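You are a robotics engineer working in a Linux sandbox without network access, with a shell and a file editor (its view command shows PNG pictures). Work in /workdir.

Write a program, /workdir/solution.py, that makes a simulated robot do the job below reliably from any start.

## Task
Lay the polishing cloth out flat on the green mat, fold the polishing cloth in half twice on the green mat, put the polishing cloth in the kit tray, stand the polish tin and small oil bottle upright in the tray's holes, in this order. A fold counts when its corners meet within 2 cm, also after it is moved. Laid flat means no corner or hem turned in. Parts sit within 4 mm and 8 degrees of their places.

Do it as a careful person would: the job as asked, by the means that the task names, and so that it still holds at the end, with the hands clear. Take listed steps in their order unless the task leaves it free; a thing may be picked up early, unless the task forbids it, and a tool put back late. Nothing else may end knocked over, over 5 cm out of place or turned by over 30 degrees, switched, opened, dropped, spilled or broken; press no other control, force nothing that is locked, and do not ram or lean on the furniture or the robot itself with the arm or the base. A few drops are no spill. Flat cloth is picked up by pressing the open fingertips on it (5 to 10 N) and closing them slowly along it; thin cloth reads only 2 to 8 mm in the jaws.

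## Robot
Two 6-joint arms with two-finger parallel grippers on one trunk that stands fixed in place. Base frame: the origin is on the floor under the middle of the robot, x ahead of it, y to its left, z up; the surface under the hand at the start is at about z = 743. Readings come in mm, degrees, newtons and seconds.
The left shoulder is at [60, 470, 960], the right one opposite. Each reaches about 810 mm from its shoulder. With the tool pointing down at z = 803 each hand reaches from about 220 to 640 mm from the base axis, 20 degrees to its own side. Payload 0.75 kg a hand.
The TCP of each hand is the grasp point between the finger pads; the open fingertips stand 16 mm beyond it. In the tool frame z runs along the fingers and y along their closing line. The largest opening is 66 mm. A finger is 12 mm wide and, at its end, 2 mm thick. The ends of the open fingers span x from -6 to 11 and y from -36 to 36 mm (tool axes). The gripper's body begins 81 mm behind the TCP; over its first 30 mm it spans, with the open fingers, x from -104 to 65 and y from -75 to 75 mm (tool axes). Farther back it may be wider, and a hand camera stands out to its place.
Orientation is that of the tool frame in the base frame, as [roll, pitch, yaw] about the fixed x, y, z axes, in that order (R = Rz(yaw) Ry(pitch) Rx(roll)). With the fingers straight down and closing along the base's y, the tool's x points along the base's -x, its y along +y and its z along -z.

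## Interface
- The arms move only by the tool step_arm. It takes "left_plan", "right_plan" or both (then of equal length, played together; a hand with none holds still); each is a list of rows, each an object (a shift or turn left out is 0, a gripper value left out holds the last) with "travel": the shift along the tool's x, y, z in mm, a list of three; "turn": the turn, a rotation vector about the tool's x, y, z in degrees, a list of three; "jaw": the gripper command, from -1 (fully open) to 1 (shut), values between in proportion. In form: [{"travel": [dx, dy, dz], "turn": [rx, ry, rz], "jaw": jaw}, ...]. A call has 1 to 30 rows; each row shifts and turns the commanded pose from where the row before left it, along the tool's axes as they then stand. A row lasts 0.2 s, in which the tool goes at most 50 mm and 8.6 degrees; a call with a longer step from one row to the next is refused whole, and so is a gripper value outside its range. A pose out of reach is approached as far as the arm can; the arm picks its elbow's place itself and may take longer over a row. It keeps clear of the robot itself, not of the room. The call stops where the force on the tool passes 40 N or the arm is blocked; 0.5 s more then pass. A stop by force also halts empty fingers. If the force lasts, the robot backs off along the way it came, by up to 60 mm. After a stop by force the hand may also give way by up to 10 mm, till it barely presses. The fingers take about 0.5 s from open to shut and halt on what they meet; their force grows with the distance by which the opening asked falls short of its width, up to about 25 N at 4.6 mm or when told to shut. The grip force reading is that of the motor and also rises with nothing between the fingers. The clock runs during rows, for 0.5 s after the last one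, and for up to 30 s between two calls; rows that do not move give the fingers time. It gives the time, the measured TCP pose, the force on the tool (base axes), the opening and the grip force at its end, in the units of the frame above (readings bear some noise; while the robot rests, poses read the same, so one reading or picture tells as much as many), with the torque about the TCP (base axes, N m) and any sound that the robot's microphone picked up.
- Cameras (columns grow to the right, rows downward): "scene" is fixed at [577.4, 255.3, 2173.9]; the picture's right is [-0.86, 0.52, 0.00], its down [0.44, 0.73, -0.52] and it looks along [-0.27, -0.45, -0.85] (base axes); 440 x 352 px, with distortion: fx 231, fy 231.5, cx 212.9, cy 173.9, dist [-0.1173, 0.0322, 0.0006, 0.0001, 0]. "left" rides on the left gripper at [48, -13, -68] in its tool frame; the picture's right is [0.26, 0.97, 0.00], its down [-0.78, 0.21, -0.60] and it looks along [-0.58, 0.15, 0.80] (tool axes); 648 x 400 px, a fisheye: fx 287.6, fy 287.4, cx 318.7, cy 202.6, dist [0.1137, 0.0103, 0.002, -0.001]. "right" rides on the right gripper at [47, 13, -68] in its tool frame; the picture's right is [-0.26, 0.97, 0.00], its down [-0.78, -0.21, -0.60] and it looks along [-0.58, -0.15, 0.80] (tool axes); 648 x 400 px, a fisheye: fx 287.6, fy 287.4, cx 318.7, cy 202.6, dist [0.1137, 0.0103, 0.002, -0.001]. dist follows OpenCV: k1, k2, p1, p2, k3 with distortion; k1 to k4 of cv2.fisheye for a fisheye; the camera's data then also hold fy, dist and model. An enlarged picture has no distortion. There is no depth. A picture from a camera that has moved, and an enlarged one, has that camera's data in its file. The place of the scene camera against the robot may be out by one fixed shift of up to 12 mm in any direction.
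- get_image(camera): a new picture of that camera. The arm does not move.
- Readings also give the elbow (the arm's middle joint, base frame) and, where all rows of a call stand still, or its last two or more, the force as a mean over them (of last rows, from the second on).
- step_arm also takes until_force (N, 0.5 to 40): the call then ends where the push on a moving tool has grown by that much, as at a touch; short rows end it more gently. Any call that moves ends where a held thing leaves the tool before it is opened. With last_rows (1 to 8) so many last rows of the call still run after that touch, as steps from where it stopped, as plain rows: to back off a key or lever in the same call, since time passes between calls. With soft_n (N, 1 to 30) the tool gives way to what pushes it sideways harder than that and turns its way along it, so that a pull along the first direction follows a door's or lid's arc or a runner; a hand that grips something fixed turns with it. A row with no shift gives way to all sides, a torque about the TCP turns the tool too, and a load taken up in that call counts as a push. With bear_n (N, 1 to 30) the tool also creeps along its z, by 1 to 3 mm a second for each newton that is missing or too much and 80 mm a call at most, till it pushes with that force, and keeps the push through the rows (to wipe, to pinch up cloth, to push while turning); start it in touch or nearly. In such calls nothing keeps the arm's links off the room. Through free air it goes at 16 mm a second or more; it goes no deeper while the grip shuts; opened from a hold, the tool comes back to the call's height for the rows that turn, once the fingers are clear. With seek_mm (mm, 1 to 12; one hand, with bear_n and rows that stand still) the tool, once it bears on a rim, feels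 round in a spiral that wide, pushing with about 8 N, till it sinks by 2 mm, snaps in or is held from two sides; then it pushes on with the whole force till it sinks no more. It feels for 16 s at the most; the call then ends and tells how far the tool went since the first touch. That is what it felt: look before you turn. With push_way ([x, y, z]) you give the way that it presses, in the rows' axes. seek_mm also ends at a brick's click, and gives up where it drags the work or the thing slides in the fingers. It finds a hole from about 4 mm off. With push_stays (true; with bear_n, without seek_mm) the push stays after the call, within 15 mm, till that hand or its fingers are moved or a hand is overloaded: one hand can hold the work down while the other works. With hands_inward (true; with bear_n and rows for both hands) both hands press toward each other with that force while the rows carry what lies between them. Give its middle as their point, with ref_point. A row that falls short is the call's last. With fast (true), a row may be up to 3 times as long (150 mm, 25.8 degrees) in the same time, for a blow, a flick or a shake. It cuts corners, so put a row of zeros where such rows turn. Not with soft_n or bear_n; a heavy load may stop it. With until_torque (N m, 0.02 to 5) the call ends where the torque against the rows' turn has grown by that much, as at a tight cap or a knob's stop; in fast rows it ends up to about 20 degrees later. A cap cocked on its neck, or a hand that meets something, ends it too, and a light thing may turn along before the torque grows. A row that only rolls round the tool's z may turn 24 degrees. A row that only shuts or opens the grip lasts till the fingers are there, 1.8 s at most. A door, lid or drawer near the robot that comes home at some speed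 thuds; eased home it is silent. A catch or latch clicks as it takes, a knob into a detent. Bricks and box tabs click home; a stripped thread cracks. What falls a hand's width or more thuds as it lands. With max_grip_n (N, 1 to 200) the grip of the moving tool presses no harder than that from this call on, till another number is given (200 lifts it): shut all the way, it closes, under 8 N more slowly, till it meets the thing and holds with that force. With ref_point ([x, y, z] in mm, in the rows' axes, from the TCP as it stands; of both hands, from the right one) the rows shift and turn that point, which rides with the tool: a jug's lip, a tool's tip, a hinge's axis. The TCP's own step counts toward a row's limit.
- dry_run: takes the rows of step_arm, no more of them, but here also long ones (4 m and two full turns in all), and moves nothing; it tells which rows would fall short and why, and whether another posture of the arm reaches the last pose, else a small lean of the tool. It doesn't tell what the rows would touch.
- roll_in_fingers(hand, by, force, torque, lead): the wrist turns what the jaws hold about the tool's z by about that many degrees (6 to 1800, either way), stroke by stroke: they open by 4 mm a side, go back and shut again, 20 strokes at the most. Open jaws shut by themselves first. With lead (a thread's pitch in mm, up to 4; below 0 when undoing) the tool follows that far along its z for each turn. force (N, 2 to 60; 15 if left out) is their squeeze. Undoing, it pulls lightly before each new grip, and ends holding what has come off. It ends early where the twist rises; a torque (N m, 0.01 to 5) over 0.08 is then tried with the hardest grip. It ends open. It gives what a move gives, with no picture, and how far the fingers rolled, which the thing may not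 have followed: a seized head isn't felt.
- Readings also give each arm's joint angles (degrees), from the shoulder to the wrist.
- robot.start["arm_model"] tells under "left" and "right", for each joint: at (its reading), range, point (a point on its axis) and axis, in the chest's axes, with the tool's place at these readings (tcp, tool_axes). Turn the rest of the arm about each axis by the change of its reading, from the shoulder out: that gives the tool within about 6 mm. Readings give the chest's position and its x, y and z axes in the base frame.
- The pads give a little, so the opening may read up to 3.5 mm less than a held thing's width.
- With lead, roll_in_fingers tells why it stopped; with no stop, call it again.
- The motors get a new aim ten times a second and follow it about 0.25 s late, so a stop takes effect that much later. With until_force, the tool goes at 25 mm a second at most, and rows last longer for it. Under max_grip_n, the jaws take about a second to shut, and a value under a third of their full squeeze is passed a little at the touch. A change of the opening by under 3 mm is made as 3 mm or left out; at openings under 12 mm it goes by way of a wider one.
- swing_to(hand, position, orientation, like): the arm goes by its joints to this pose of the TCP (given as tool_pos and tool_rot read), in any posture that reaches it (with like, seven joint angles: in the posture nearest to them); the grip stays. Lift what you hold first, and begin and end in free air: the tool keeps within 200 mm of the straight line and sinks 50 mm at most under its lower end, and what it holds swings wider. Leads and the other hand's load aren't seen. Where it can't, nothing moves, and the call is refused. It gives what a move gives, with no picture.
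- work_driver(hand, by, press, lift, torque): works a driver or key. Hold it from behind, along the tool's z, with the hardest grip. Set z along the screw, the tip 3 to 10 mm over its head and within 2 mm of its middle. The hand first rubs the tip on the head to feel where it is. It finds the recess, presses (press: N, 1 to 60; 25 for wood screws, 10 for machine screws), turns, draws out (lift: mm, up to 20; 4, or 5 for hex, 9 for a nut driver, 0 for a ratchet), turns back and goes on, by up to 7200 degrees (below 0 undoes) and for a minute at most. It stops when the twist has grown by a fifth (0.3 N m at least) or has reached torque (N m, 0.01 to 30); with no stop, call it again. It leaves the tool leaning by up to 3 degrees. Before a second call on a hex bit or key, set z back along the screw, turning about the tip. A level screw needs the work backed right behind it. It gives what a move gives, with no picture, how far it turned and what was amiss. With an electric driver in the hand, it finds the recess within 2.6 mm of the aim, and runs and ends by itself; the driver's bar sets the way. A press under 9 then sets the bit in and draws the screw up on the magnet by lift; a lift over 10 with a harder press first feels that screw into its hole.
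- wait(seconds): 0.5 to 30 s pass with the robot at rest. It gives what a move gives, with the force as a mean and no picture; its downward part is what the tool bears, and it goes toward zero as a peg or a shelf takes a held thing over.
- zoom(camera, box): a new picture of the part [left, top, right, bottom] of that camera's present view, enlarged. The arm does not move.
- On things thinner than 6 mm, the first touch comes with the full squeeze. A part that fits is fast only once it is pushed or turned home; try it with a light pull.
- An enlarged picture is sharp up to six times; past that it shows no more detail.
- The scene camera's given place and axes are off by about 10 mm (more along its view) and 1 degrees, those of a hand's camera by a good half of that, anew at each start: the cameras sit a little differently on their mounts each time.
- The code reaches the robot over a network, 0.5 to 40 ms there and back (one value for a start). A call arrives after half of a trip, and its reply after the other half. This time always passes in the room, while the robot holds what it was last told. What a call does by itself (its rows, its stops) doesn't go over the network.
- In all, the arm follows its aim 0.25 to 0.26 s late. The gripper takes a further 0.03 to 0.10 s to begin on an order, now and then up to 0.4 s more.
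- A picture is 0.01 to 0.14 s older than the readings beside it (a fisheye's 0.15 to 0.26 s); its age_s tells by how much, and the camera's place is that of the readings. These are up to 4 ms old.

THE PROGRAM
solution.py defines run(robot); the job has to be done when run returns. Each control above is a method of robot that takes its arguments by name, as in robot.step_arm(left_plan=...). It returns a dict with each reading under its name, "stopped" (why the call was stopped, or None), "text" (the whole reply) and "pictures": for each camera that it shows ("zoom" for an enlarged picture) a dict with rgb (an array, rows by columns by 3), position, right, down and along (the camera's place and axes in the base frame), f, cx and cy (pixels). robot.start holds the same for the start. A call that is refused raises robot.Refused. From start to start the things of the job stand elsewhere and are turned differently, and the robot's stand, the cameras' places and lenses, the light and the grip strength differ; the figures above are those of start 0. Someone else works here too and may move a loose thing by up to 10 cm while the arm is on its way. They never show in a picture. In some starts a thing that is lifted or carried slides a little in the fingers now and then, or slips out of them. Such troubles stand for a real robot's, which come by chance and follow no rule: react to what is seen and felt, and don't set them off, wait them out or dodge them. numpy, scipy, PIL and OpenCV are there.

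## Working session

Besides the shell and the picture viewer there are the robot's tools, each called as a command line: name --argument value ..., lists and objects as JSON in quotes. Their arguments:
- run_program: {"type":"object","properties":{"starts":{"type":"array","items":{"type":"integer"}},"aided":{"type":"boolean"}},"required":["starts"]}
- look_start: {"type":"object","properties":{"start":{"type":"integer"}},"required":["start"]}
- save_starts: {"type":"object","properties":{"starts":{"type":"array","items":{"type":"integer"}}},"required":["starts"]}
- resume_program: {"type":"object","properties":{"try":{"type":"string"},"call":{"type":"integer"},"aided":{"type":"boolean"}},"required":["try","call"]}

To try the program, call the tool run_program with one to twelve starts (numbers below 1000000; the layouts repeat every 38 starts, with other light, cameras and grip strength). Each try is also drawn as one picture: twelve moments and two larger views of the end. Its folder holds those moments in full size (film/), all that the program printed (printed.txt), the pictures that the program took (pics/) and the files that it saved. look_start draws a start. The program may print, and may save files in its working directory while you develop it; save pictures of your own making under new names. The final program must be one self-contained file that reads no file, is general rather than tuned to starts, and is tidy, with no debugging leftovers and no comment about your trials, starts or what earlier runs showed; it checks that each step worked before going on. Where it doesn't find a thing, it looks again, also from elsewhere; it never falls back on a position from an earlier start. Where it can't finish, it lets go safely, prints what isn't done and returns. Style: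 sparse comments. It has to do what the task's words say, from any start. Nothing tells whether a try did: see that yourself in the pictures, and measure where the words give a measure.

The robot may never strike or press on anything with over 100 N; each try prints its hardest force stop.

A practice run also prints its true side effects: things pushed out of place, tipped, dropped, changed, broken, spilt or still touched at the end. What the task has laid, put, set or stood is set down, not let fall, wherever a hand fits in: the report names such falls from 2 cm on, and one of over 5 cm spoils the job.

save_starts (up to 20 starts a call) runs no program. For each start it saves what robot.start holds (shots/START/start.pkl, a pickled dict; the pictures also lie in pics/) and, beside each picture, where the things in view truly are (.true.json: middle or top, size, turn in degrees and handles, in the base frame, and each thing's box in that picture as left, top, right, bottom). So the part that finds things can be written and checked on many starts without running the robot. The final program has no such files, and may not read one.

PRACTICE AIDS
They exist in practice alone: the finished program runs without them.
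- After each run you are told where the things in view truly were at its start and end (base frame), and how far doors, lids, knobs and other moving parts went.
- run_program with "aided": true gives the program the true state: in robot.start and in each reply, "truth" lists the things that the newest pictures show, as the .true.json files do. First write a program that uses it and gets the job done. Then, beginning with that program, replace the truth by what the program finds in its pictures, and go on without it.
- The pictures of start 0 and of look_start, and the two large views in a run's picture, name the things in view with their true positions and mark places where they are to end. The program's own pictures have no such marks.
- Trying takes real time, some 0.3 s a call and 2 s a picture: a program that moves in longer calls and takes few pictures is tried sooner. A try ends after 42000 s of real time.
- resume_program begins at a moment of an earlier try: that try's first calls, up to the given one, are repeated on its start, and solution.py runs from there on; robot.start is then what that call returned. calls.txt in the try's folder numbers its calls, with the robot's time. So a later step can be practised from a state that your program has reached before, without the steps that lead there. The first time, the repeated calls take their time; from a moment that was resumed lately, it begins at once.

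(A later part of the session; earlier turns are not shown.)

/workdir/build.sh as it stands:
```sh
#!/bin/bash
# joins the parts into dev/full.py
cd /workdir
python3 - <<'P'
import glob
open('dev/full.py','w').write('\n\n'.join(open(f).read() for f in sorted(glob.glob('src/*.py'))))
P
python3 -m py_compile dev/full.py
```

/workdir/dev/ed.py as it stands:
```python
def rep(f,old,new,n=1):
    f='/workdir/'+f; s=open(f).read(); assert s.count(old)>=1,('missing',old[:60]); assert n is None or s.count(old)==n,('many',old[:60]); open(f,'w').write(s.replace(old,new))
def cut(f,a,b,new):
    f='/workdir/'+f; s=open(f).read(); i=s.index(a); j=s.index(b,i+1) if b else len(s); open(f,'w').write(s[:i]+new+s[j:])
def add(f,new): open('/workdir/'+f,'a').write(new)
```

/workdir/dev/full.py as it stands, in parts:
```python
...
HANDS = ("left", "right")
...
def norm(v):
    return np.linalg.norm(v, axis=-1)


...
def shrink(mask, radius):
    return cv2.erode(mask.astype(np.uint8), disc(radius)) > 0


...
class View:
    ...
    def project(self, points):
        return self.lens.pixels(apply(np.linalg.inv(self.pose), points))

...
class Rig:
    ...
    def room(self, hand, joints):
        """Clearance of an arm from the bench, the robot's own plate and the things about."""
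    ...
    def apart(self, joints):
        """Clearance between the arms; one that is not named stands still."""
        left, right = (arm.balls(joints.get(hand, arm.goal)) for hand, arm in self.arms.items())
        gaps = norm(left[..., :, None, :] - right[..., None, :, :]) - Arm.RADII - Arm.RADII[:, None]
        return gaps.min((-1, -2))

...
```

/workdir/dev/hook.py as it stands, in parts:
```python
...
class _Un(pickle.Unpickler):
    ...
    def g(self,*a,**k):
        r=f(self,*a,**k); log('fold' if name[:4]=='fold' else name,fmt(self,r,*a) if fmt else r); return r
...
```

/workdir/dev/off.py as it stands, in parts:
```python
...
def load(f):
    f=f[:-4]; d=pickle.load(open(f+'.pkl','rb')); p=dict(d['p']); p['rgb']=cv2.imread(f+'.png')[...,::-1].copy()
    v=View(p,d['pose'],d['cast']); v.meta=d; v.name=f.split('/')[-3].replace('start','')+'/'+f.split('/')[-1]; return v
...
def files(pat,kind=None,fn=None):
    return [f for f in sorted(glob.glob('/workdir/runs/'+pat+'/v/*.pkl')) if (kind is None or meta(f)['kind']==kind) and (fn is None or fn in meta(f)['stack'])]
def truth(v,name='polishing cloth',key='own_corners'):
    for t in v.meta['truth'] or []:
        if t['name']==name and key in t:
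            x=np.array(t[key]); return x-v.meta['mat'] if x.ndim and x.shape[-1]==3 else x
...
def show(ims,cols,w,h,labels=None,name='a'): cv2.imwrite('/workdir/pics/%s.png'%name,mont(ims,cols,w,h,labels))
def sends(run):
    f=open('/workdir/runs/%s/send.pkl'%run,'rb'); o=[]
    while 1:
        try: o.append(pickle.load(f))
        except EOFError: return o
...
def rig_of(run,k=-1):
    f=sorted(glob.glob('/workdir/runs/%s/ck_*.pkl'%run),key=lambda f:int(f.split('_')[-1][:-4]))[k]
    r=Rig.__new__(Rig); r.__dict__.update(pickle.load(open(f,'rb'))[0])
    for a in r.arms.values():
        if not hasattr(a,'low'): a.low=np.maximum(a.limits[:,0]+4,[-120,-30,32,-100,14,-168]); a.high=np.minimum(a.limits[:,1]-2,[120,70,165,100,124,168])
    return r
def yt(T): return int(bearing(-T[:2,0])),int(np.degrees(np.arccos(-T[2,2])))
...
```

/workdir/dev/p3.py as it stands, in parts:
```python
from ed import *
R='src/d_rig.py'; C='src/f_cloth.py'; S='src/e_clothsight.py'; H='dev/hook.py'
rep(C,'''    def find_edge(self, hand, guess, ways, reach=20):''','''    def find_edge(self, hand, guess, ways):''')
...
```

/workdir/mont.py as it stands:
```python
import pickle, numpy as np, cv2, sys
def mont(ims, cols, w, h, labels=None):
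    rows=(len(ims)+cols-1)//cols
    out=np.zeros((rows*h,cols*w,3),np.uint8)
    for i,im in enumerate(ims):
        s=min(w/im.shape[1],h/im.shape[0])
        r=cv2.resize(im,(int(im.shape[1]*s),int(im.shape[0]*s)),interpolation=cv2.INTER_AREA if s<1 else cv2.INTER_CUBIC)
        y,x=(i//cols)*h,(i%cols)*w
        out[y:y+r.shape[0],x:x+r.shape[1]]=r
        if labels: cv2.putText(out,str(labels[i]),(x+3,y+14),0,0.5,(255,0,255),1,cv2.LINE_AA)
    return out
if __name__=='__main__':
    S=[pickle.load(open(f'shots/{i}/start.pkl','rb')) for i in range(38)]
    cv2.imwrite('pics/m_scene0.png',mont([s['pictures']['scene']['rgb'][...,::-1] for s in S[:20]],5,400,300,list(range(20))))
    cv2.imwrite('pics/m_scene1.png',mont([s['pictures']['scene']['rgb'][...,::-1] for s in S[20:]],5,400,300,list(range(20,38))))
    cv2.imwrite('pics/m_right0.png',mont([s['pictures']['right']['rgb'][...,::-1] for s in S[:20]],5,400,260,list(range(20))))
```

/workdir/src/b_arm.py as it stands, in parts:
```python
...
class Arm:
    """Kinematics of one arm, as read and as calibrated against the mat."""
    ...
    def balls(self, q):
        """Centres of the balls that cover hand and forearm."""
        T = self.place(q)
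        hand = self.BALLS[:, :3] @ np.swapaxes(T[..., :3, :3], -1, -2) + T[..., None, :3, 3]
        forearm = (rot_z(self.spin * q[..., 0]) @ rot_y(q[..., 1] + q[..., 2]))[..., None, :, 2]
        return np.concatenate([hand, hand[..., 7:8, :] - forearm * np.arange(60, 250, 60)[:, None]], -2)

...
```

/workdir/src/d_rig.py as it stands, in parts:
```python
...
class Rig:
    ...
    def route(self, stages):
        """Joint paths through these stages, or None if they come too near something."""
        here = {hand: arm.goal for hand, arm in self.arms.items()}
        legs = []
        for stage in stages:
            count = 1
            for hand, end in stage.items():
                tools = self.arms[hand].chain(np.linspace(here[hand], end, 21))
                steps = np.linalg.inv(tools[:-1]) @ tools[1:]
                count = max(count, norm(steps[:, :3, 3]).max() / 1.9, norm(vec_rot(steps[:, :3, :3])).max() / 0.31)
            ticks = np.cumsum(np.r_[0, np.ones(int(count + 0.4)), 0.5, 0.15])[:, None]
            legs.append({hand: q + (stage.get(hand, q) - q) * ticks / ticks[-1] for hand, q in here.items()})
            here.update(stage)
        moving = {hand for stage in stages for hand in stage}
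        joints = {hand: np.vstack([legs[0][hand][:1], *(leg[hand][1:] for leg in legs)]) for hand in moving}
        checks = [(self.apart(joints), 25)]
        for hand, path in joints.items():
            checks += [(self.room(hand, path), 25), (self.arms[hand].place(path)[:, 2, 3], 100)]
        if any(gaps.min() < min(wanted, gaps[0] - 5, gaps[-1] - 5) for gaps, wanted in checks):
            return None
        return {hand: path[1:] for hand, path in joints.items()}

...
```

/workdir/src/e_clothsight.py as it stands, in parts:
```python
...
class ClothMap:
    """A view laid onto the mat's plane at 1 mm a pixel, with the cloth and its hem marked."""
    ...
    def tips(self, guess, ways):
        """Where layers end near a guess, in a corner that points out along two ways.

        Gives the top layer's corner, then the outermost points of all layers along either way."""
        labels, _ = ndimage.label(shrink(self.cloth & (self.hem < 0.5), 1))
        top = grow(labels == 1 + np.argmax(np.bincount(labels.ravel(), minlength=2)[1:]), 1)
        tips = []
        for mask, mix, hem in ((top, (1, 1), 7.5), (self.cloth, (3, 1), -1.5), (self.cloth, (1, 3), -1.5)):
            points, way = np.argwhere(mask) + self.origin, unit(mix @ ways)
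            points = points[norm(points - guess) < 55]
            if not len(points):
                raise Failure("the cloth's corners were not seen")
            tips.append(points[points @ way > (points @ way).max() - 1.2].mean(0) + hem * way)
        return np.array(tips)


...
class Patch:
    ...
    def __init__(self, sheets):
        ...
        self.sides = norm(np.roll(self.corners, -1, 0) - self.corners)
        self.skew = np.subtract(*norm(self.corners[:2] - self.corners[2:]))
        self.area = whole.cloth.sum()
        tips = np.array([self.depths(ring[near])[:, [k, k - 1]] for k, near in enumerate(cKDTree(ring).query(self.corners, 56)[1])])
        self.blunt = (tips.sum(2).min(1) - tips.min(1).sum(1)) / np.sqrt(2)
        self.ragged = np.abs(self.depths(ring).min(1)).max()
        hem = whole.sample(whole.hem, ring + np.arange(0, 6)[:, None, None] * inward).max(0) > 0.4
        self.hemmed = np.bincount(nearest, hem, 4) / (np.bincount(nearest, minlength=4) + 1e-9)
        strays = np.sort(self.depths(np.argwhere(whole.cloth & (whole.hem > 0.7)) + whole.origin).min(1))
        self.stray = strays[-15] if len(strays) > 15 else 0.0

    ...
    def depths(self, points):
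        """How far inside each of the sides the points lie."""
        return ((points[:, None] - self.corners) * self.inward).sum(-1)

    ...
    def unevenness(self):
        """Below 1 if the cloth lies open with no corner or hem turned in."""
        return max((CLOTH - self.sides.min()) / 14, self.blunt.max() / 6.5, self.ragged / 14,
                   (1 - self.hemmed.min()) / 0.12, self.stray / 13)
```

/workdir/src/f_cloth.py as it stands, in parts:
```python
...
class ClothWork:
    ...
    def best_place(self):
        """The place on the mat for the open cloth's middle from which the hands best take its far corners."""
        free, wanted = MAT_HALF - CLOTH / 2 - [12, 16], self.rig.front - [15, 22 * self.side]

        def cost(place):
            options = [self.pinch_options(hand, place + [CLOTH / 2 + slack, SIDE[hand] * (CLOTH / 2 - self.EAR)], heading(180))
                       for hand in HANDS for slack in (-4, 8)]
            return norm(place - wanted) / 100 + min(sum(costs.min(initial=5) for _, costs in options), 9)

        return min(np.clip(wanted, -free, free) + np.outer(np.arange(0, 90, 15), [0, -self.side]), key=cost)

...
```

```bash
cd /workdir/dev; python - <<'E'
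from ed import *
rep('src/e_clothsight.py','(top, (1, 1), 7.5)','(top, (1, 1), 5.5)')
E
sed -n 128,145p ../runs/116_start20/log.txt | cut -c1-230; echo; sed -n 108,145p ../runs/116_start21/log.txt | cut -c1-200; echo;  sed -n 124,132p ../runs/116_start10/log.txt | cut -c1-200; cat ../src/b_arm.py | sed -n 1,110p
```

```text
[430 t690 r1379] jaws [('l', array([11.6, 10.7,  1.8]), array([13., -3.,  6.]), 61.6, 0.0), ('r', array([-26.1,  20.6,   1.7]), array([-11.,   4.,  15.]), 62.4, 0.1)]
[437 t699 r1403] jaws [('l', array([-2.6,  2.5,  1. ]), array([-5.,  5., 12.]), 62.0, 0.1), ('r', array([-0.3, -1.3,  1.3]), array([-3., -4., 11.]), 62.0, 0.1)]
[440 t702 r1420] RESTORED 2 [[53.0, 103.0, 3.0], [48.0, 109.0, 1.0], [62.0, -207.0, 1.0], [58.0, -211.0, 4.0]]
[445 t712 r1426] find_edge ('left', array([-0.5, -0. ]))
[446 t712 r1427] find_edge ('right', array([0.5, 0. ]))
[449 t716 r1436] jaws [('l', array([ 2.1, -0.6,  2.6]), array([-5.,  8., 10.]), 57.7, 0.1), ('r', array([-0.1,  0.2, -0.4]), array([-1., -1.,  7.]), 58.5, 0.1)]
[451 t721 r1464] jaws [('l', array([ 1.8, -2.9,  2.6]), array([-1.,  2.,  5.]), 6.2, 0.8), ('r', array([ 0.4,  1.4, -0.2]), array([0., 1., 4.]), 5.9, 0.9)]
[452 t723 r1470] pinch (None, [5.5, 5.9], [('l', [50, -84, 3], 1, 24), ('r', [-91, -88, 3], -178, 24)], 'W11')
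[455 t724 r1476] TRIAL ({'gap': 58.0, 'hold': 5.6, 'press': 4.0, 'depth': 12.0, 'off': 3.0, 'tilt': 24.0}, 2, [5.5, 5.9, 5.5, 5.9], [0.03, -1.0], [[53.0, 103.0, 3.0], [48.0, 109.0, 1.0], [62.0, -207.0, 1.0], [58.0, -211.0, 4.0]], 
[457 t728 r1490] jaws [('l', array([-0.7, -3.8,  3.2]), array([ 4., -5., -0.]), 62.4, 0.1), ('r', array([-0.4,  0.6, -0.2]), array([1., 0., 2.]), 62.0, 0.1)]
[460 t732 r1496] STOP step_arm stopped in row 14 (right hand): the arm was blocked (hand on
[460 t732 r1496] STOP refused swing_to it found no way there; nothing moved
[460 t732 r1496] STOP refused swing_to it found no way there; nothing moved
[461 t734 r1497] STOP step_arm stopped in row 5 (left hand): the force on the tool passed i
[461 t734 r1497] STOP refused swing_to it found no way there; nothing moved
[461 t734 r1497] STOP refused swing_to it found no way there; nothing moved
[461 t734 r1497] FAILURE an arm was stopped on its way

[399 t622 r1181] STOP step_arm stopped in row 12 (left hand): the held thing left the tool;
[402 t624 r1198] jaws [('l', array([0.2, 0.8, 0.7]), array([ 0., -2., -2.]), 5.4, 14.2), ('r', array([-0.8,  0.3, -0.4]), array([ 2.,  3., -0.]), 6.2, 4.5)]
[403 t626 r1203] STOP step_arm stopped in row 2 (right hand): the held thing left the tool;
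[405 t627 r1209] pinch (None, [5.4, 5.8], [('l', [-90, 56, 5], -2, 42), ('r', [42, 51, 2], -2, 18)], 'W11')
[408 t629 r1215] TRIAL ({'gap': 66.0, 'hold': 5.6, 'press': 1.5, 'depth': 21.0, 'off': 0.0, 'tilt': 18.0}, 1, [5.8, 5.4, 5.8, 5.4], [0.036, 0.999], [[50.0, -121.0, 7.0], [52.0, -122.0, 1.0], [64.0, 19
[410 t646 r1272] jaws [('l', array([0.6, 2. , 1. ]), array([-1.,  3.,  0.]), 62.4, 0.1), ('r', array([-1.4, -1.7, -2.3]), array([1., 1., 2.]), 61.8, 0.0)]
[416 t660 r1291] STOP step_arm stopped in row 3 (left hand): the force on the tool passed i
[419 t663 r1298] jaws [('r', array([2.2, 1.6, 2.1]), array([ 5., -1., -9.]), 62.0, 0.1), ('l', array([ 1.3, -0.1,  0.4]), array([-6.,  2., 12.]), 62.4, 0.1)]
[420 t665 r1307] STOP step_arm stopped in row 9 (left hand): the force on the tool passed i
[428 t672 r1326] jaws [('r', array([0. , 9.5, 9.7]), array([-3., -1., 16.]), 63.8, 0.1), ('l', array([2.6, 6.7, 0.8]), array([-2.,  3., 14.]), 62.6, 0.4)]
[431 t676 r1345] RESTORED 2 [[52.0, -126.0, 7.0], [55.0, -127.0, 1.0], [57.0, 186.0, 1.0], [58.0, 187.0, 5.0]]
[436 t689 r1354] find_edge ('left', array([ 1.2, -0. ]))
[437 t689 r1355] find_edge ('right', array([-3.1,  0. ]))
[440 t693 r1365] jaws [('l', array([-0.2, -3.2,  2.7]), array([-2.,  4.,  5.]), 66.0, 0.0), ('r', array([-0.1, -1.1,  1.8]), array([-4., -4.,  7.]), 63.7, 0.1)]
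[442 t700 r1404] jaws [('l', array([ 0.6, -3.8,  2.6]), array([-1.,  0.,  4.]), 6.5, 0.9), ('r', array([-0.2,  2.1,  1.6]), array([4., 2., 6.]), 5.9, 5.3)]
[443 t701 r1410] pinch (None, [6.5, 5.0], [('l', [-92, 14, 4], 0, 36), ('r', [49, 12, 2], 0, 11)], 'W11')
[446 t702 r1416] TRIAL ({'gap': 66.0, 'hold': 7.0, 'press': 1.5, 'depth': 12.0, 'off': -3.0, 'tilt': 11.0}, -1, [5.0, 6.5, 6.6, 6.5], [0.013, 1.0], [[52.0, -126.0, 7.0], [55.0, -127.0, 1.0], [57.0, 18
[448 t720 r1476] jaws [('l', array([ 0.2, -3.1,  4.1]), array([-1.,  2.,  0.]), 62.4, 0.1), ('r', array([-2.4,  0.1,  0.5]), array([-2., -2.,  4.]), 61.6, 0.0)]
[451 t727 r1483] STOP short  can: row 24 (row 24: the arm would meet the other arm; short by 3.0 mm and 2.0 degrees)
right_tool_
[451 t727 r1483] STOP refused swing_to it found no way there; nothing moved
[451 t727 r1483] STOP refused swing_to it found no way there; nothing moved
[455 t733 r1492] jaws [('r', array([ 7.7, -1.4,  2.9]), array([12.,  4.,  7.]), 61.7, 0.0), ('l', array([-4.2, -4.5,  2. ]), array([-5., -2., 12.]), 61.7, 0.1)]
[462 t742 r1513] jaws [('r', array([ 0.8, -1.4,  1.8]), array([-2., -3.,  6.]), 61.4, 0.0), ('l', array([-2.1,  0.6,  1.2]), array([-3.,  5., 10.]), 62.3, 0.0)]
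[465 t745 r1531] RESTORED 2 [[53.0, -137.0, 7.0], [56.0, -138.0, 1.0], [63.0, 173.0, 1.0], [63.0, 174.0, 5.0]]
[470 t758 r1539] find_edge ('left', array([ 3. , -0.1]))
[471 t758 r1540] find_edge ('right', array([-2.4,  0.1]))
[474 t762 r1545] jaws [('l', array([ 0.6, -2.7,  3.3]), array([-1.,  2.,  4.]), 66.0, 0.2), ('r', array([ 0.5, -0.6,  1.7]), array([-2., -3.,  8.]), 65.6, 0.1)]
[476 t773 r1597] jaws [('l', array([ 2.7, -1.3,  3.2]), array([ 1., -3., -1.]), 6.0, 5.8), ('r', array([0.1, 1. , 2. ]), array([-1., -0.,  5.]), 6.0, 5.5)]
[477 t774 r1600] pinch (None, [5.9, 5.9], [('l', [-89, 19, 4], -1, 36), ('r', [52, 15, 2], -1, 11)], 'W11')
[482 t776 r1609] TRIAL ({'gap': 66.0, 'hold': 4.4, 'press': 4.0, 'depth': 12.0, 'off': -3.0, 'tilt': 11.0}, 0, [5.9, 5.9, 5.9, 5.9], [0.027, 1.0], [[53.0, -137.0, 7.0], [56.0, -138.0, 1.0], [63.0, 173
[484 t780 r1624] jaws [('l', array([ 2. , -1.3,  8.1]), array([-1.,  2.,  0.]), 61.9, 0.1), ('r', array([-2.1, -0.2,  0.8]), array([-2., -3.,  2.]), 61.9, 0.2)]
[488 t788 r1630] STOP step_arm stopped in row 4 (right hand): the arm was blocked (hand on 
[491 t792 r1638] STOP step_arm stopped in row 10 (right hand): the arm was blocked (hand on
[491 t792 r1638] STOP refused swing_to it found no way there; nothing moved
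[491 t792 r1638] STOP refused swing_to it found no way there; nothing moved
[492 t793 r1641] jaws [('r', array([-0.6, -1.1, -0.6]), array([ 4., -3.,  2.]), 61.9, 0.1), ('l', array([0.2, 0.2, 0.3]), array([-8.,  9.,  2.]), 62.0, 0.3)]
[499 t802 r1663] jaws [('r', array([ 0.5, -1.3,  1.5]), array([ 4.,  4., 12.]), 61.8, 0.1), ('l', array([-0.4,  0.1,  1.5]), array([-6.,  6., 12.]), 64.4, 0.5)]

[432 t700 r1482] STOP step_arm stopped in row 12 (left hand): the held thing left the tool;
[435 t703 r1497] jaws [('l', array([ 0.1, -1.2, -0.2]), array([ 1., -0., -1.]), 5.2, 5.4), ('r', array([0. , 0.7, 0.4]), array([ 7.,  9., -1.]), 7.0, 21.3)]
[436 t704 r1499] pinch (None, [5.2, 6.8], [('l', [-35, 10, 5], -1, 42), ('r', [97, 6, 2], -1, 18)], 'W11')
[439 t705 r1505] TRIAL ({'gap': 66.0, 'hold': 4.4, 'press': 1.5, 'depth': 21.0, 'off': 3.0, 'tilt': 18.0}, 2, [6.8, 5.2, 6.8, 5.2], [0.032, 0.999], [[107.0, -182.0, 4.0], [105.0, -181.0, 1.0], [117.0,
[441 t718 r1554] jaws [('l', array([ 0.8, -1.7,  2.5]), array([-2.,  7.,  3.]), 62.2, 0.0), ('r', array([-2.6, -0.7, -1.6]), array([-5., -7.,  3.]), 61.6, 0.1)]
[448 t732 r1578] STOP step_arm stopped in row 2 (left hand): the force on the tool passed i
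[450 t734 r1583] jaws [('r', array([-0. ,  1.7,  1.1]), array([ -1.,  -5., -10.]), 61.6, 0.0), ('l', array([-0.4,  0.6,  0.2]), array([-2.,  4., 10.]), 62.2, 0.0)]
[457 t742 r1608] jaws [('r', array([ 2.9, 18.5, 21.8]), array([-6., -2., 25.]), 64.0, 0.0), ('l', array([-1.7,  4. ,  0.5]), array([-5.,  6., 15.]), 62.8, 2.1)]
[460 t746 r1621] RESTORED 2 [[89.0, -123.0, 4.0], [87.0, -123.0, 1.0], [127.0, 109.0, 3.0], [120.0, 98.0, 9.0]]
# ---------------------------------------------------------------- arms

class Arm:
    """Kinematics of one arm, as read and as calibrated against the mat."""

    # joint offsets, camera mount shift and turn, sag of shoulder and elbow
    PRIOR = np.array([1.2, 1, 1, 3, 2, 3, 6, 6, 10, 0.5, 0.5, 0.5, 0.3, 0.3])
    # balls (x, y, z from the fingertips, radius) that cover the hand; the first two are the fingers
    BALLS = np.array([[0, 16, -24, 22], [0, -16, -24, 22], [0, 25, -68, 34], [0, -25, -68, 34],
                      [0, 42, -116, 42], [0, -42, -116, 42], [0, 0, -166, 48], [0, 0, -216, 48],
                      [-76, 0, -108, 40], [40, 0, -98, 28]], float)
    RADII = np.r_[BALLS[:, 3], [55] * 4]
    # how far each joint stays off its command: degrees, degrees per burden, degrees per N m
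    FRICTION = np.array([0.3, 0.0, 0.25, 0.15, 0.13, 0.33])
    DRAG = np.array([0.0, 0.55, 0.27, 0.0, 0.0, 0.0])
    SAG = np.array([0.0, 0.95, 0.6, 0.0, 0.0, 0.0])
    SOFTNESS = np.array([0.3, 0.28, 0.24, 0.6, 0.24, 0.0])

    def __init__(self, hand, start):
        model = start["arm_model"][hand]
        points = np.array(model["point"])
        upper = points[3] - points[1]
        self.hand = hand
        self.spin = np.sign(model["axis"][0][2])
        self.shoulder = points[1] + np.round(start["chest position"])
        self.links = norm(upper), norm(points[5] - points[3]), norm(model["tcp"] - points[5]) + TIP
        self.crook = np.degrees(np.arccos(upper[2] / norm(upper))) - model["at"][1]
        self.stops = np.delete(model["range"], 2, 0).T
        self.low = np.maximum(self.stops[0] + 4, [-120, -30, 32, -100, 14, -168])
        self.high = np.minimum(self.stops[1] - 2, [120, 70, 165, 100, 124, 168])
        self.base = np.eye(4)
        self.errors = np.zeros(len(self.PRIOR))
        self.read(start)
        self.mount = np.linalg.inv(self.chain(self.joints)) @ camera_frame(start["pictures"][hand])
        self.command = self.joints - 0.7 * self.SAG * self.burden(self.joints)
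        self.goal = self.joints.copy()
        self.lead = np.zeros(6)
        self.bias = np.zeros(6)

    def read(self, reply):
        key = self.hand + "_"
        if key + "tool_pos" not in reply:
            return
        R = Rotation.from_euler("xyz", reply[key + "tool_rot"], degrees=True).as_matrix()
        self.joints = self.unchain(frame(reply[key + "tool_pos"] + TIP * R[:, 2], R))
        self.force = np.array(reply.get(key + "mean force", reply[key + "wrist_force"]))
        self.posture = list(reply[key + "joint angles"])
        self.gap = reply[key + "finger_gap"]

    def chain(self, q):
        """Fingertip pose in the base frame for joint angles q."""
        q = np.moveaxis(q, -1, 0)
        swivel = rot_z(self.spin * q[0])
        upper = swivel @ rot_y(q[1] + self.crook)
        fore = swivel @ rot_y(q[1] + q[2])
        tool = fore @ rot_z(self.spin * q[3]) @ rot_y(q[4]) @ rot_z(self.spin * q[5])
        tip = sum(R[..., 2] * length for R, length in zip((upper, fore, tool), self.links))
        return frame(self.shoulder + tip, tool)

    def tool(self, q):
        return self.chain(q) @ frame(-TIP * UP)

    def unchain(self, T):
        """Joint angles for fingertip poses in the base frame; out of reach the arm is straight."""
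        a, b, c = self.links
        wrist = T[..., :3, 3] - c * T[..., :3, 2] - self.shoulder
        bend = np.arccos(np.clip((norm(wrist) ** 2 - a * a - b * b) / (2 * a * b), -1, 1))
        lean = np.arctan2(norm(wrist[..., :2]), wrist[..., 2])
        lean = lean - np.arctan2(b * np.sin(bend), a + b * np.cos(bend))
        swivel, lean, bend = bearing(wrist), np.degrees(lean), np.degrees(bend)
        M = np.swapaxes(rot_z(swivel) @ rot_y(lean + bend), -1, -2) @ T[..., :3, :3]
        pitch = np.degrees(np.arccos(np.clip(M[..., 2, 2], -1, 1)))
        roll = np.degrees(np.arctan2(M[..., 2, 1], -M[..., 2, 0]))
        return np.stack([self.spin * swivel, lean - self.crook, bend + self.crook,
                         self.spin * bearing(M[..., 2]), pitch, self.spin * roll], -1)

    def burden(self, q):
        """How heavily the arm's weight bears on each joint."""
        load = np.zeros(q.shape)
        load[..., 2] = np.sin(np.radians(q[..., 1] + q[..., 2]))
        load[..., 1] = np.sin(np.radians(q[..., 1] + self.crook)) + 0.7 * load[..., 2]
        return load

    def offsets(self, q):
        return self.errors[:6] + np.r_[0, self.errors[12:], 0, 0, 0] * (self.burden(q) - [0, 1.4, 0.9, 0, 0, 0])

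    def aim(self, q, press):
        """The command that takes the joints on to q, and there presses down with so many newtons."""
        self.lead = self.lead + np.minimum(np.abs(q - self.goal) / 0.4, 1) * (np.sign(q - self.goal) - self.lead)
        self.goal = q
        burden = self.burden(q)
        levers = np.degrees(self.chain(q) - self.chain(q + np.eye(6)))[:, 2, 3] / 1000
        friction = self.lead * (self.FRICTION + self.DRAG * np.abs(burden))
        command = q + self.bias + friction - self.SAG * burden + self.SOFTNESS * levers * press
        return np.clip(command, self.stops[0] + 0.4, self.stops[1] - 0.4)

    def place(self, q):
        """True fingertip pose in the mat's frame for the readings q."""
        return self.base @ self.chain(q + self.offsets(q))

    def solve(self, T):
        q = self.unchain(np.linalg.inv(self.base) @ T)
        return q - self.offsets(q)

    def margin(self, T, roll=True):
        """Degrees by which poses keep off joint limits and singular postures."""
        q = self.solve(T)
        return np.minimum(q - self.low, self.high - q)[..., :5 + roll].min(-1)

    def within_limits(self, way):
```

```bash
cd /workdir/dev; ../build.sh; python - <<'E'
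from off import *
for run,ns in (('116_start20',[460]),('116_start21',[416,420,451,488,491]),('116_start10',[448])):
    rig=rig_of(run); S=sends(run)
    for n in ns:
        ss=[s for s in S if n<=s['n']<=n+2 and s['stop']][:2]; J={s['h']:s['q'] for s in ss}
        b=[rig.arms[h].balls(J[h]) for h in HANDS]; g=norm(b[0][:,None]-b[1])-Arm.RADII-Arm.RADII[:,None]
        print(run,n,ss[0]['by'][-3:],'apart %.0f'%g.min(),np.unravel_index(g.argmin(),g.shape),'path',rig.apart({s['h']:s['rows'] for s in ss})[[0,-1]].round(),[(s['h'],s['P'][:3,3].round(),yt(s['P']),int(rig.room(s['h'],s['q']))) for s in ss],ss[0]['stop'][:110])
E
sed -n 110,135p ../src/b_arm.py
```

```text
116_start20 460 ['rub', 'swing', 'follow'] apart -31 (np.int64(5), np.int64(5)) path [  8. -45.] [('right', array([-117.,  -47.,   77.]), (132, 11), 64), ('left', array([ -3., -47.,  75.]), (-60, 13), 106)] stopped in row 14 (right hand): the arm was blocked (hand on the other arm); the commanded pose is now the mea
116_start21 416 ['rub', 'move', 'follow'] apart -20 (np.int64(8), np.int64(8)) path [-30. -30.] [('right', array([ 21., -45.,   7.]), (85, 18), 37), ('left', array([-4., 77., 36.]), (-92, 15), 65)] stopped in row 3 (left hand): the force on the tool passed its limit at 40 N (the readings are from after the 
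116_start21 420 ['trial', 'rub', 'follow'] apart 11 (np.int64(8), np.int64(8)) path [-24. 103.] [('right', array([-17., -39.,  23.]), (95, 20), 51), ('left', array([-17., 132.,   4.]), (-88, 11), 35)] stopped in row 9 (left hand): the force on the tool passed its limit at 67 N (the readings are from after the 
116_start21 451 ['rub', 'swing', 'follow'] apart -32 (np.int64(8), np.int64(4)) path [ 11. -44.] [('left', array([-66.,  57.,  70.]), (-42, 18), 73), ('right', array([ -8., -16.,  52.]), (79, 11), 84)] out of reach
116_start21 488 ['rub', 'move', 'follow'] apart -11 (np.int64(8), np.int64(8)) path [-38. -39.] [('right', array([ 11., -64.,  18.]), (83, 12), 50), ('left', array([-23.,  84.,  11.]), (-93, 16), 41)] stopped in row 4 (right hand): the arm was blocked (hand on the other arm); the commanded pose is now the meas
116_start21 491 ['rub', 'move', 'follow'] apart -13 (np.int64(8), np.int64(8)) path [-43. -40.] [('right', array([ 15., -63.,   6.]), (82, 13), 37), ('left', array([-20.,  80.,   5.]), (-91, 17), 34)] stopped in row 10 (right hand): the arm was blocked (hand on the other arm); the commanded pose is now the mea
116_start10 448 ['g', 'jaws', 'follow'] apart -37 (np.int64(8), np.int64(8)) path [-31. -29.] [('right', array([  41., -107.,    6.]), (88, 17), 36), ('left', array([49., 10., 36.]), (-90, 15), 66)] stopped in row 2 (left hand): the force on the tool passed its limit at 40 N (the readings are from after the 
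    def within_limits(self, way):
        """The poses of a way that begins here, with each joint held back at its limit."""
        q = np.degrees(np.unwrap(np.radians(np.vstack([self.goal, self.solve(way)])), axis=0))
        return self.place(np.clip(q[1:], self.low - 1, self.high + 1))

    def balls(self, q):
        """Centres of the balls that cover hand and forearm."""
        T = self.place(q)
        hand = self.BALLS[:, :3] @ np.swapaxes(T[..., :3, :3], -1, -2) + T[..., None, :3, 3]
        forearm = (rot_z(self.spin * q[..., 0]) @ rot_y(q[..., 1] + q[..., 2]))[..., None, :, 2]
        return np.concatenate([hand, hand[..., 7:8, :] - forearm * np.arange(60, 250, 60)[:, None]], -2)

    @property
    def home(self):
        p = at(self.root + [290, -SIDE[self.hand] * 90], 250)
        return hand_pose(p, self.outward(p))

    @property
    def eye(self):
        return self.mount @ frame(self.errors[6:9], rot_vec(self.errors[9:12]))

    @property
    def pose(self):
        return self.place(self.joints)

    @property
```

```bash
cd /workdir/dev; python - <<'E'
from ed import *
rep('src/d_rig.py','min(wanted, gaps[0] - 5, gaps[-1] - 5)','min(wanted, gaps[0] - 5, max(gaps[-1] - 5, 0))')
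E
grep -h " patch\|lay_out\|trail\|FAIL" ../runs/116_start2/log.txt | cut -c1-118; for s in 5 7 8 10 11 13 20 21 36; do echo $s $(grep -h "CHECKPOINT" ../runs/116_start$s/log.txt | sed 's/ t.*CHECKPOINT//'); done; cat ../runs/116_start2/printed.txt | head
```

```text
[58 t64 r52] patch u17.66 [ 79. 257. 121. 202.] b [12.  3. 11. 10.] r28 s51 a0.19 k2 [19. 43. 39. 29.] [[-46, 84, 2], 
[70 t91 r102] trail None
[83 t104 r120] patch u17.07 [186. 241.  87. 293.] b [18. 15. 13. 10.] r18 s47 a0.29 k126 [56. 79. 60.  5.] [[55, 46, 1
[118 t148 r203] patch u15.52 [162. 278. 109. 264.] b [12. 10. 16. 12.] r19 s51 a0.30 k107 [47. 79. 51.  3.] [[54, 47, 
[168 t220 r373] lay_out (None, 192, 335, [26.5, 25.8])
[178 t228 r383] patch u11.60 [224. 164. 323. 348.] b [ 4.  7. 10.  4.] r8 s83 a0.61 k-5 [ 44.  99. 100.  19.] [[-190, 
[209 t292 r522] lay_out (None, 308, 270, [25.6, 25.8])
[219 t303 r532] patch u5.24 [304. 326. 327. 324.] b [13.  2.  3.  3.] r39 s68 a0.94 k-14 [ 89. 100. 100.  82.] [[-180,
[247 t359 r663] lay_out (None, 292, 275, [25.8, 25.8])
[253 t365 r670] patch u4.27 [322. 325. 324. 327.] b [2. 9. 4. 2.] r6 s56 a1.00 k11 [ 99.  98. 100. 100.] [[126, 165, 3
[296 t443 r803] patch u2.58 [325. 324. 324. 328.] b [2. 4. 4. 2.] r3 s34 a1.00 k5 [100. 100. 100. 100.] [[127, 176, 1]
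[315 t480 r889] lay_out (None, 284, 270, [25.5, 25.6])
[315 t480 r889] FAILURE the polishing cloth could not be laid flat
[325 t489 r901] patch u5.44 [326. 328. 324. 325.] b [8. 3. 3. 3.] r5 s71 a1.00 k-1 [100. 100. 100. 100.] [[-184, 154, 
[355 t544 r1037] lay_out (None, 300, 272, [25.9, 25.5])
[361 t550 r1045] patch u4.31 [324. 328. 323. 325.] b [3. 7. 5. 7.] r5 s56 a1.00 k7 [100. 100. 100.  98.] [[114, 174, 1
[404 t631 r1187] patch u1.57 [326. 329. 320. 326.] b [2. 4. 3. 4.] r3 s20 a1.00 k-4 [100. 100. 100. 100.] [[124, 164, 
[421 t664 r1257] lay_out (None, 300, 273, [25.6, 25.8])
[427 t671 r1265] patch u3.64 [327. 325. 325. 328.] b [4. 2. 4. 3.] r6 s47 a1.01 k2 [100. 100. 100.  98.] [[-191, 156, 
[464 t736 r1377] patch u3.23 [326. 321. 327. 330.] b [4. 2. 4. 2.] r20 s42 a1.00 k1 [100. 100. 100.  91.] [[-193, 158,
[483 t770 r1460] lay_out (None, 288, 268, [26.5, 25.8])
[489 t776 r1468] patch u3.34 [325. 330. 324. 323.] b [3. 4. 4. 7.] r5 s43 a1.00 k3 [100. 100. 100. 100.] [[115, 171, 1
[526 t840 r1574] patch u2.99 [324. 327. 324. 327.] b [3. 4. 3. 5.] r3 s39 a1.00 k1 [100. 100. 100. 100.] [[114, 172, 1
[543 t873 r1643] lay_out (None, 296, 273, [26.2, 25.8])
[549 t880 r1651] patch u3.51 [323. 327. 327. 329.] b [6. 2. 4. 2.] r5 s46 a1.01 k0 [100. 100. 100.  96.] [[-188, 153, 
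[586 t944 r1756] patch u4.44 [322. 324. 326. 330.] b [10.  3.  3.  1.] r6 s58 a1.00 k1 [100. 100. 100.  99.] [[-183, 1
[613 t990 r1852] lay_out (None, 292, 263, [25.6, 26.2])
[619 t997 r1860] patch u3.93 [326. 329. 325. 327.] b [ 4.  7.  2. 11.] r8 s51 a1.01 k4 [100. 100.  99. 100.] [[133, 15
[656 t1063 r1971] patch u2.79 [322. 327. 326. 328.] b [3. 4. 2. 6.] r4 s36 a1.00 k1 [100. 100. 100. 100.] [[134, 157, 
[675 t1100 r2053] lay_out (None, 296, 279, [26.5, 26.0])
[675 t1100 r2053] FAILURE the polishing cloth could not be laid flat
5 [214 flat [243 strip
7 [123 flat [152 strip [284 flat [309 strip
8 [296 flat [321 strip [411 flat [436 strip
10 [180 flat [209 strip
11 [210 flat [239 strip
13 [215 flat [240 strip
20 [217 flat [242 strip
21 [257 flat [286 strip
36 [210 flat [235 strip
Trying again: a move was out of reach or in the way of something
```

```bash
cd /workdir/dev; cat > t124.py <<'E'
from off import *
ims=[];lab=[]
for a in sys.argv[1:]:
    run,n=a.split(':'); run=run.replace('_','_start')
    for f in [f for f in files(run) if int(n)-2<int(f.split('/')[-1][:4])<=int(n)]:
        v=load(f); S=ClothMap(v,truth(v).mean(0)); im=v.rgb[...,::-1].copy()
        pts=np.argwhere(shrink(S.cloth,9)&(S.hem>.7))+S.origin
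        for u in v.project(np.c_[pts,np.full(len(pts),2)])[::3]: cv2.circle(im,(int(u[0]),int(u[1])),0,(255,0,0),-1)
        ims.append(im); lab.append(v.name+' %d'%len(pts))
show(ims,4,480,360,lab)
E
python t124.py 116_2:253 116_2:296 116_2:427 116_2:526 114_13:1028
```

```text
(no output)
```

View /workdir/pics/a.png

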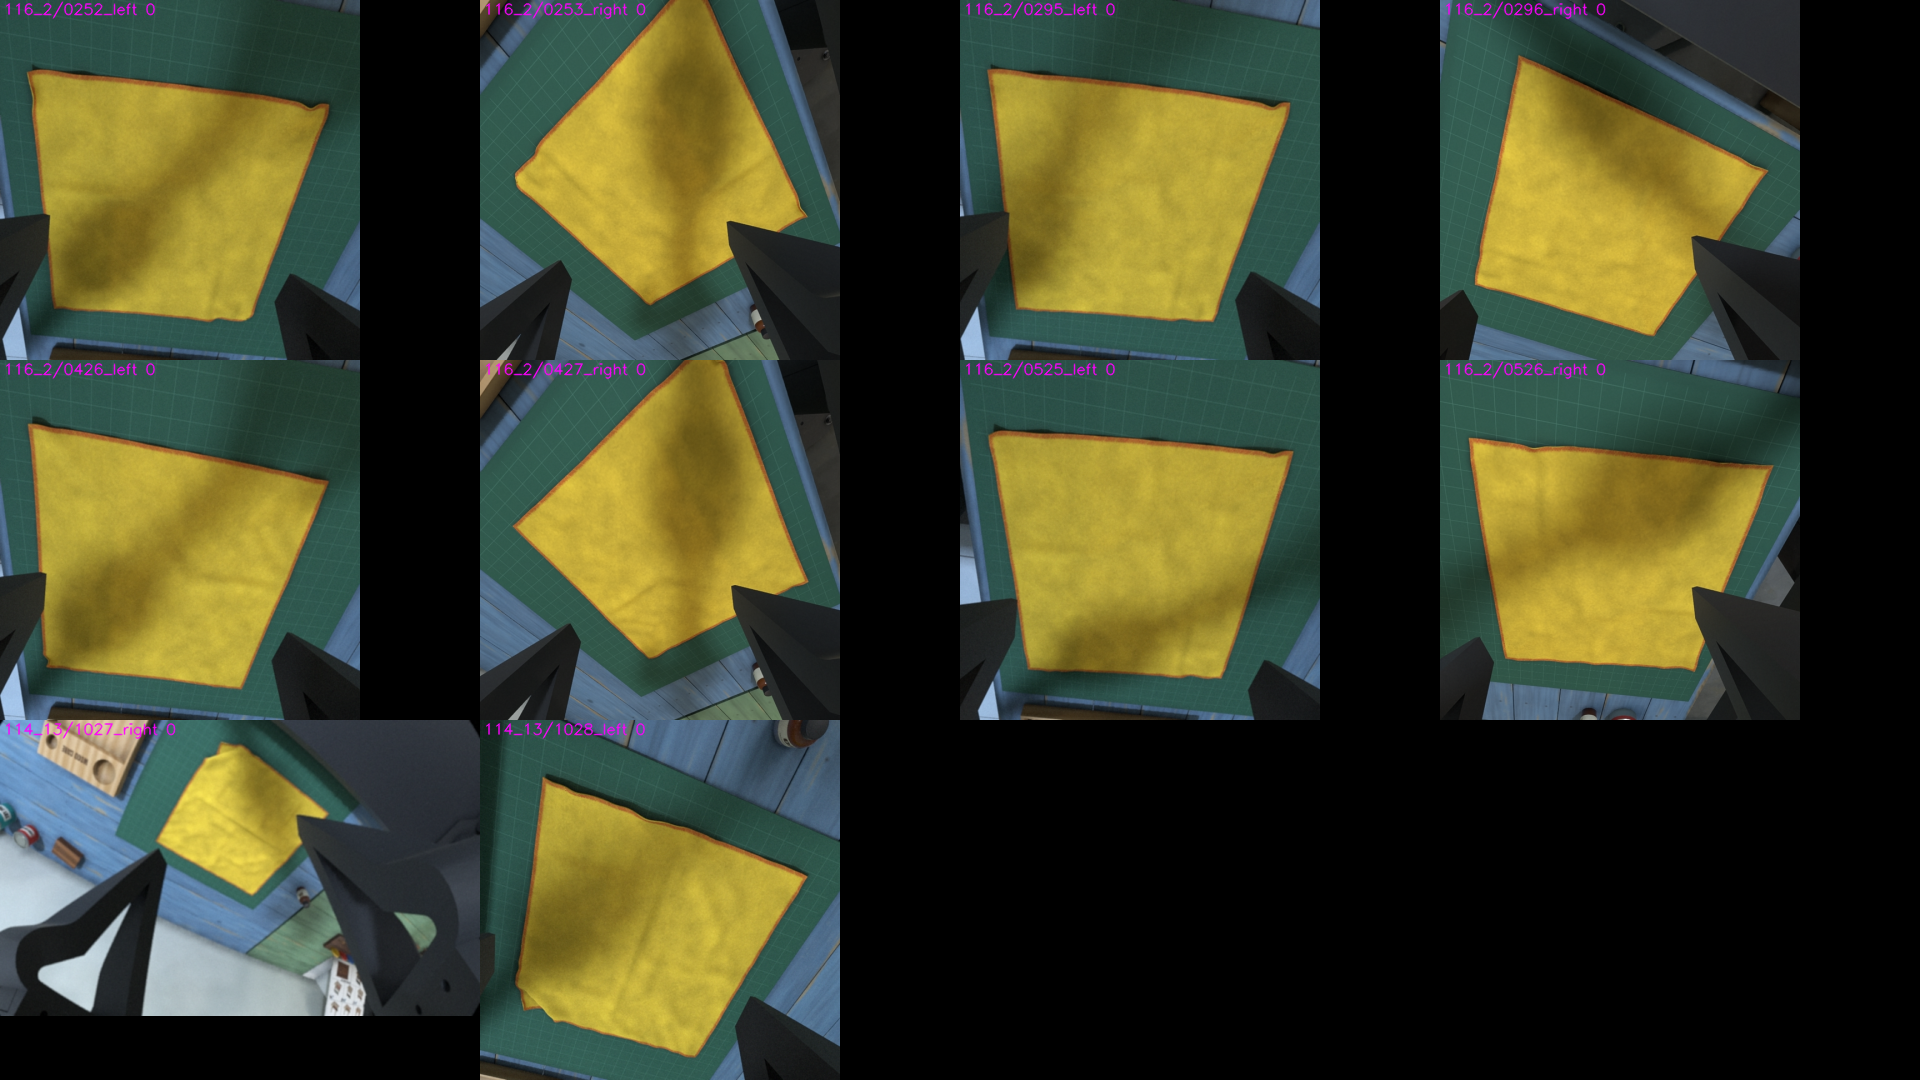

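```bash
cd /workdir/dev; python - <<'E'
from ed import *
rep('src/e_clothsight.py','''        strays = np.sort(self.depths(np.argwhere(whole.cloth & (whole.hem > 0.7)) + whole.origin).min(1))
''','''        marks = np.any([shrink(sheet.cloth, 4) & (sheet.hem > 0.7) for sheet in sheets], 0)
        strays = np.sort(self.depths(np.argwhere(whole.cloth & marks) + whole.origin).min(1))
''')
rep('src/e_clothsight.py','(1 - self.hemmed.min()) / 0.12','(1 - self.hemmed.min()) / 0.4')
rep('src/f_cloth.py','CLOTH / 2 - [12, 16]','CLOTH / 2 - [20, 16]')
E
../build.sh; grep -l "bottle was not found" ../runs/1[01]*/log.txt; f=$(grep -l "bottle was not found" ../runs/1[01]*/log.txt | tail -1); grep "find" $f | cut -c1-200 | head -20; grep -B3 -h "no clear way" ../runs/114_start36/log.txt ../runs/114_start36/printed.txt | cut -c1-220 | head -20; cat ../runs/11[46]*/printed.txt | grep -i "trying" | sort | uniq -c
```

```text
Trying again: no clear way for the arms
Trying again: no clear way for the arms
Trying again: no clear way for the arms
      2 Trying again: a move was out of reach or in the way of something
      3 Trying again: no clear way for the arms
      6 Trying again: the cloth slipped, or an arm was stopped
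      4 Trying again: the fingers did not take the cloth
```

```bash
cd /workdir/dev; grep -l "bottle was not found" ../runs/*/log.txt ../runs/*/printed.txt; f=$(grep -l "bottle was not found" ../runs/*/log.txt | tail -1); grep "find" $f | cut -c1-200 | head -20; grep -h "find ('small" ../runs/1[01]*/log.txt | grep -v "None, " | sed 's/.*\]), \(0\.[0-9]*\).*/\1/' | sort | uniq -c | tr '\n' ' '; grep -h " patch\|lay_out\|trail\|FAIL\|stroke\|CHECK\|pinch\|unpack\|INFEAS" ../runs/114_start36/log.txt | cut -c1-60 | awk '{print $1,$4,$5}' | tr '\n' ' ' | sed 's/(None,//g;s/None//g;s/\[//g'
```

```text
../runs/095_start4/log.txt
../runs/095_start4/printed.txt
[33 t42 r37] find ('polish tin', array([-73.5, 292.3,  -3. ]), 0.72, (array([-74., 292.,  -3.]), array(0)))
[33 t42 r37] find ('small oil bottle', None, 0.34, (array([-200. ,  320. ,   -3.5]), array(0)))
[38 t48 r43] find ('small oil bottle', None, 0.07, (array([-200. ,  320. ,   -3.5]), array(0)))
[42 t52 r47] find ('small oil bottle', None, 0.06, (array([-200. ,  320. ,   -3.5]), array(0)))
[47 t57 r52] find ('small oil bottle', None, 0.35, (array([-200. ,  320. ,   -3.5]), array(0)))
[51 t61 r56] find ('small oil bottle', None, 0.1, (array([-200. ,  320. ,   -3.5]), array(0)))
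[56 t66 r61] find ('small oil bottle', None, 0.09, (array([-200. ,  320. ,   -3.5]), array(0)))
[60 t70 r65] find ('small oil bottle', None, 0.13, (array([-200. ,  320. ,   -3.5]), array(0)))
[64 t76 r69] find ('small oil bottle', None, 0.24, (array([-200. ,  320. ,   -3.5]), array(0)))
      2 0.36       3 0.37       1 0.38       1 0.39       3 0.4       3 0.41       4 0.42       1 0.43       6 0.44       2 0.45       2 0.46       6 0.49       4 0.5       6 0.51       3 0.52       1 0.53       1 0.56       1 0.57       1 0.59       1 0.64 48 patch u10.02 72 pinch  78 lay_out  89 patch u8.46 95 patch u8.46 101 patch u8.49 107 patch u8.50 130 pinch  138 lay_out  144 patch u0.59 150 stroke  156 stroke  162 stroke  168 stroke  174 patch u0.59 174 CHECKPOINT flat 184 pinch  199 patch u11.57 199 CHECKPOINT strip 210 pinch  226 patch u7.97 226 CHECKPOINT packet 232 patch u8.05 253 pinch  263 lay_out  273 patch u13.59 309 pinch  316 lay_out  327 patch u1.00 333 stroke  339 stroke  345 stroke  351 stroke  363 patch u0.77 375 patch u0.74 375 CHECKPOINT flat 385 pinch  400 patch u11.53 400 CHECKPOINT strip 412 pinch  432 patch u11.52 441 CHECKPOINT packet 450 pinch  462 patch u12.07 462 CHECKPOINT packed 471 pinch  473 trail  473 unpack  490 patch u14.57 511 pinch  523 lay_out  533 patch u9.74 544 pinch  550 lay_out  556 patch u1.47 562 stroke  568 stroke  574 stroke  580 stroke  592 patch u0.68 592 CHECKPOINT flat 602 pinch  617 patch u11.88 617 CHECKPOINT strip 628 pinch  644 patch u12.33 644 CHECKPOINT packet 650 patch u12.28 660 pinch  671 lay_out  681 patch u3.96 704 pinch  711 lay_out  721 patch u3.31 728 stroke  734 stroke  740 stroke  746 stroke  752 stroke  768 patch u1.35 780 patch u1.77 792 pinch  799 lay_out  809 patch u3.85 819 pinch  825 lay_out  835 patch u3.50 842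 stroke  848 stroke  854 stroke  860 stroke  866 stroke  872 patch u1.36 884 patch u1.45 907 pinch  914 lay_out  924 patch u3.71 936 pinch  942 lay_out  952 patch u3.47 959 stroke  965 stroke  971 stroke  977 stroke  983 stroke  995 patch u1.95 1030 pinch  1037 lay_out  1043 patch u2.38 1055 pinch  1062 lay_out  1072 patch u1.61 1078 stroke  1084 stroke  1090 stroke  1096 stroke  1102 patch u1.51 1112 pinch  1119 lay_out  1129 patch u1.55 1135 stroke  1141 stroke  1147 stroke  1153 stroke  1165 patch u0.64 1165 CHECKPOINT flat 1175 pinch  1190 patch u11.81 1190 CHECKPOINT strip 1203 pinch  1222 patch u11.50 1231 CHECKPOINT packet 1240 pinch  1252 patch u11.72 1252 CHECKPOINT packed 
```

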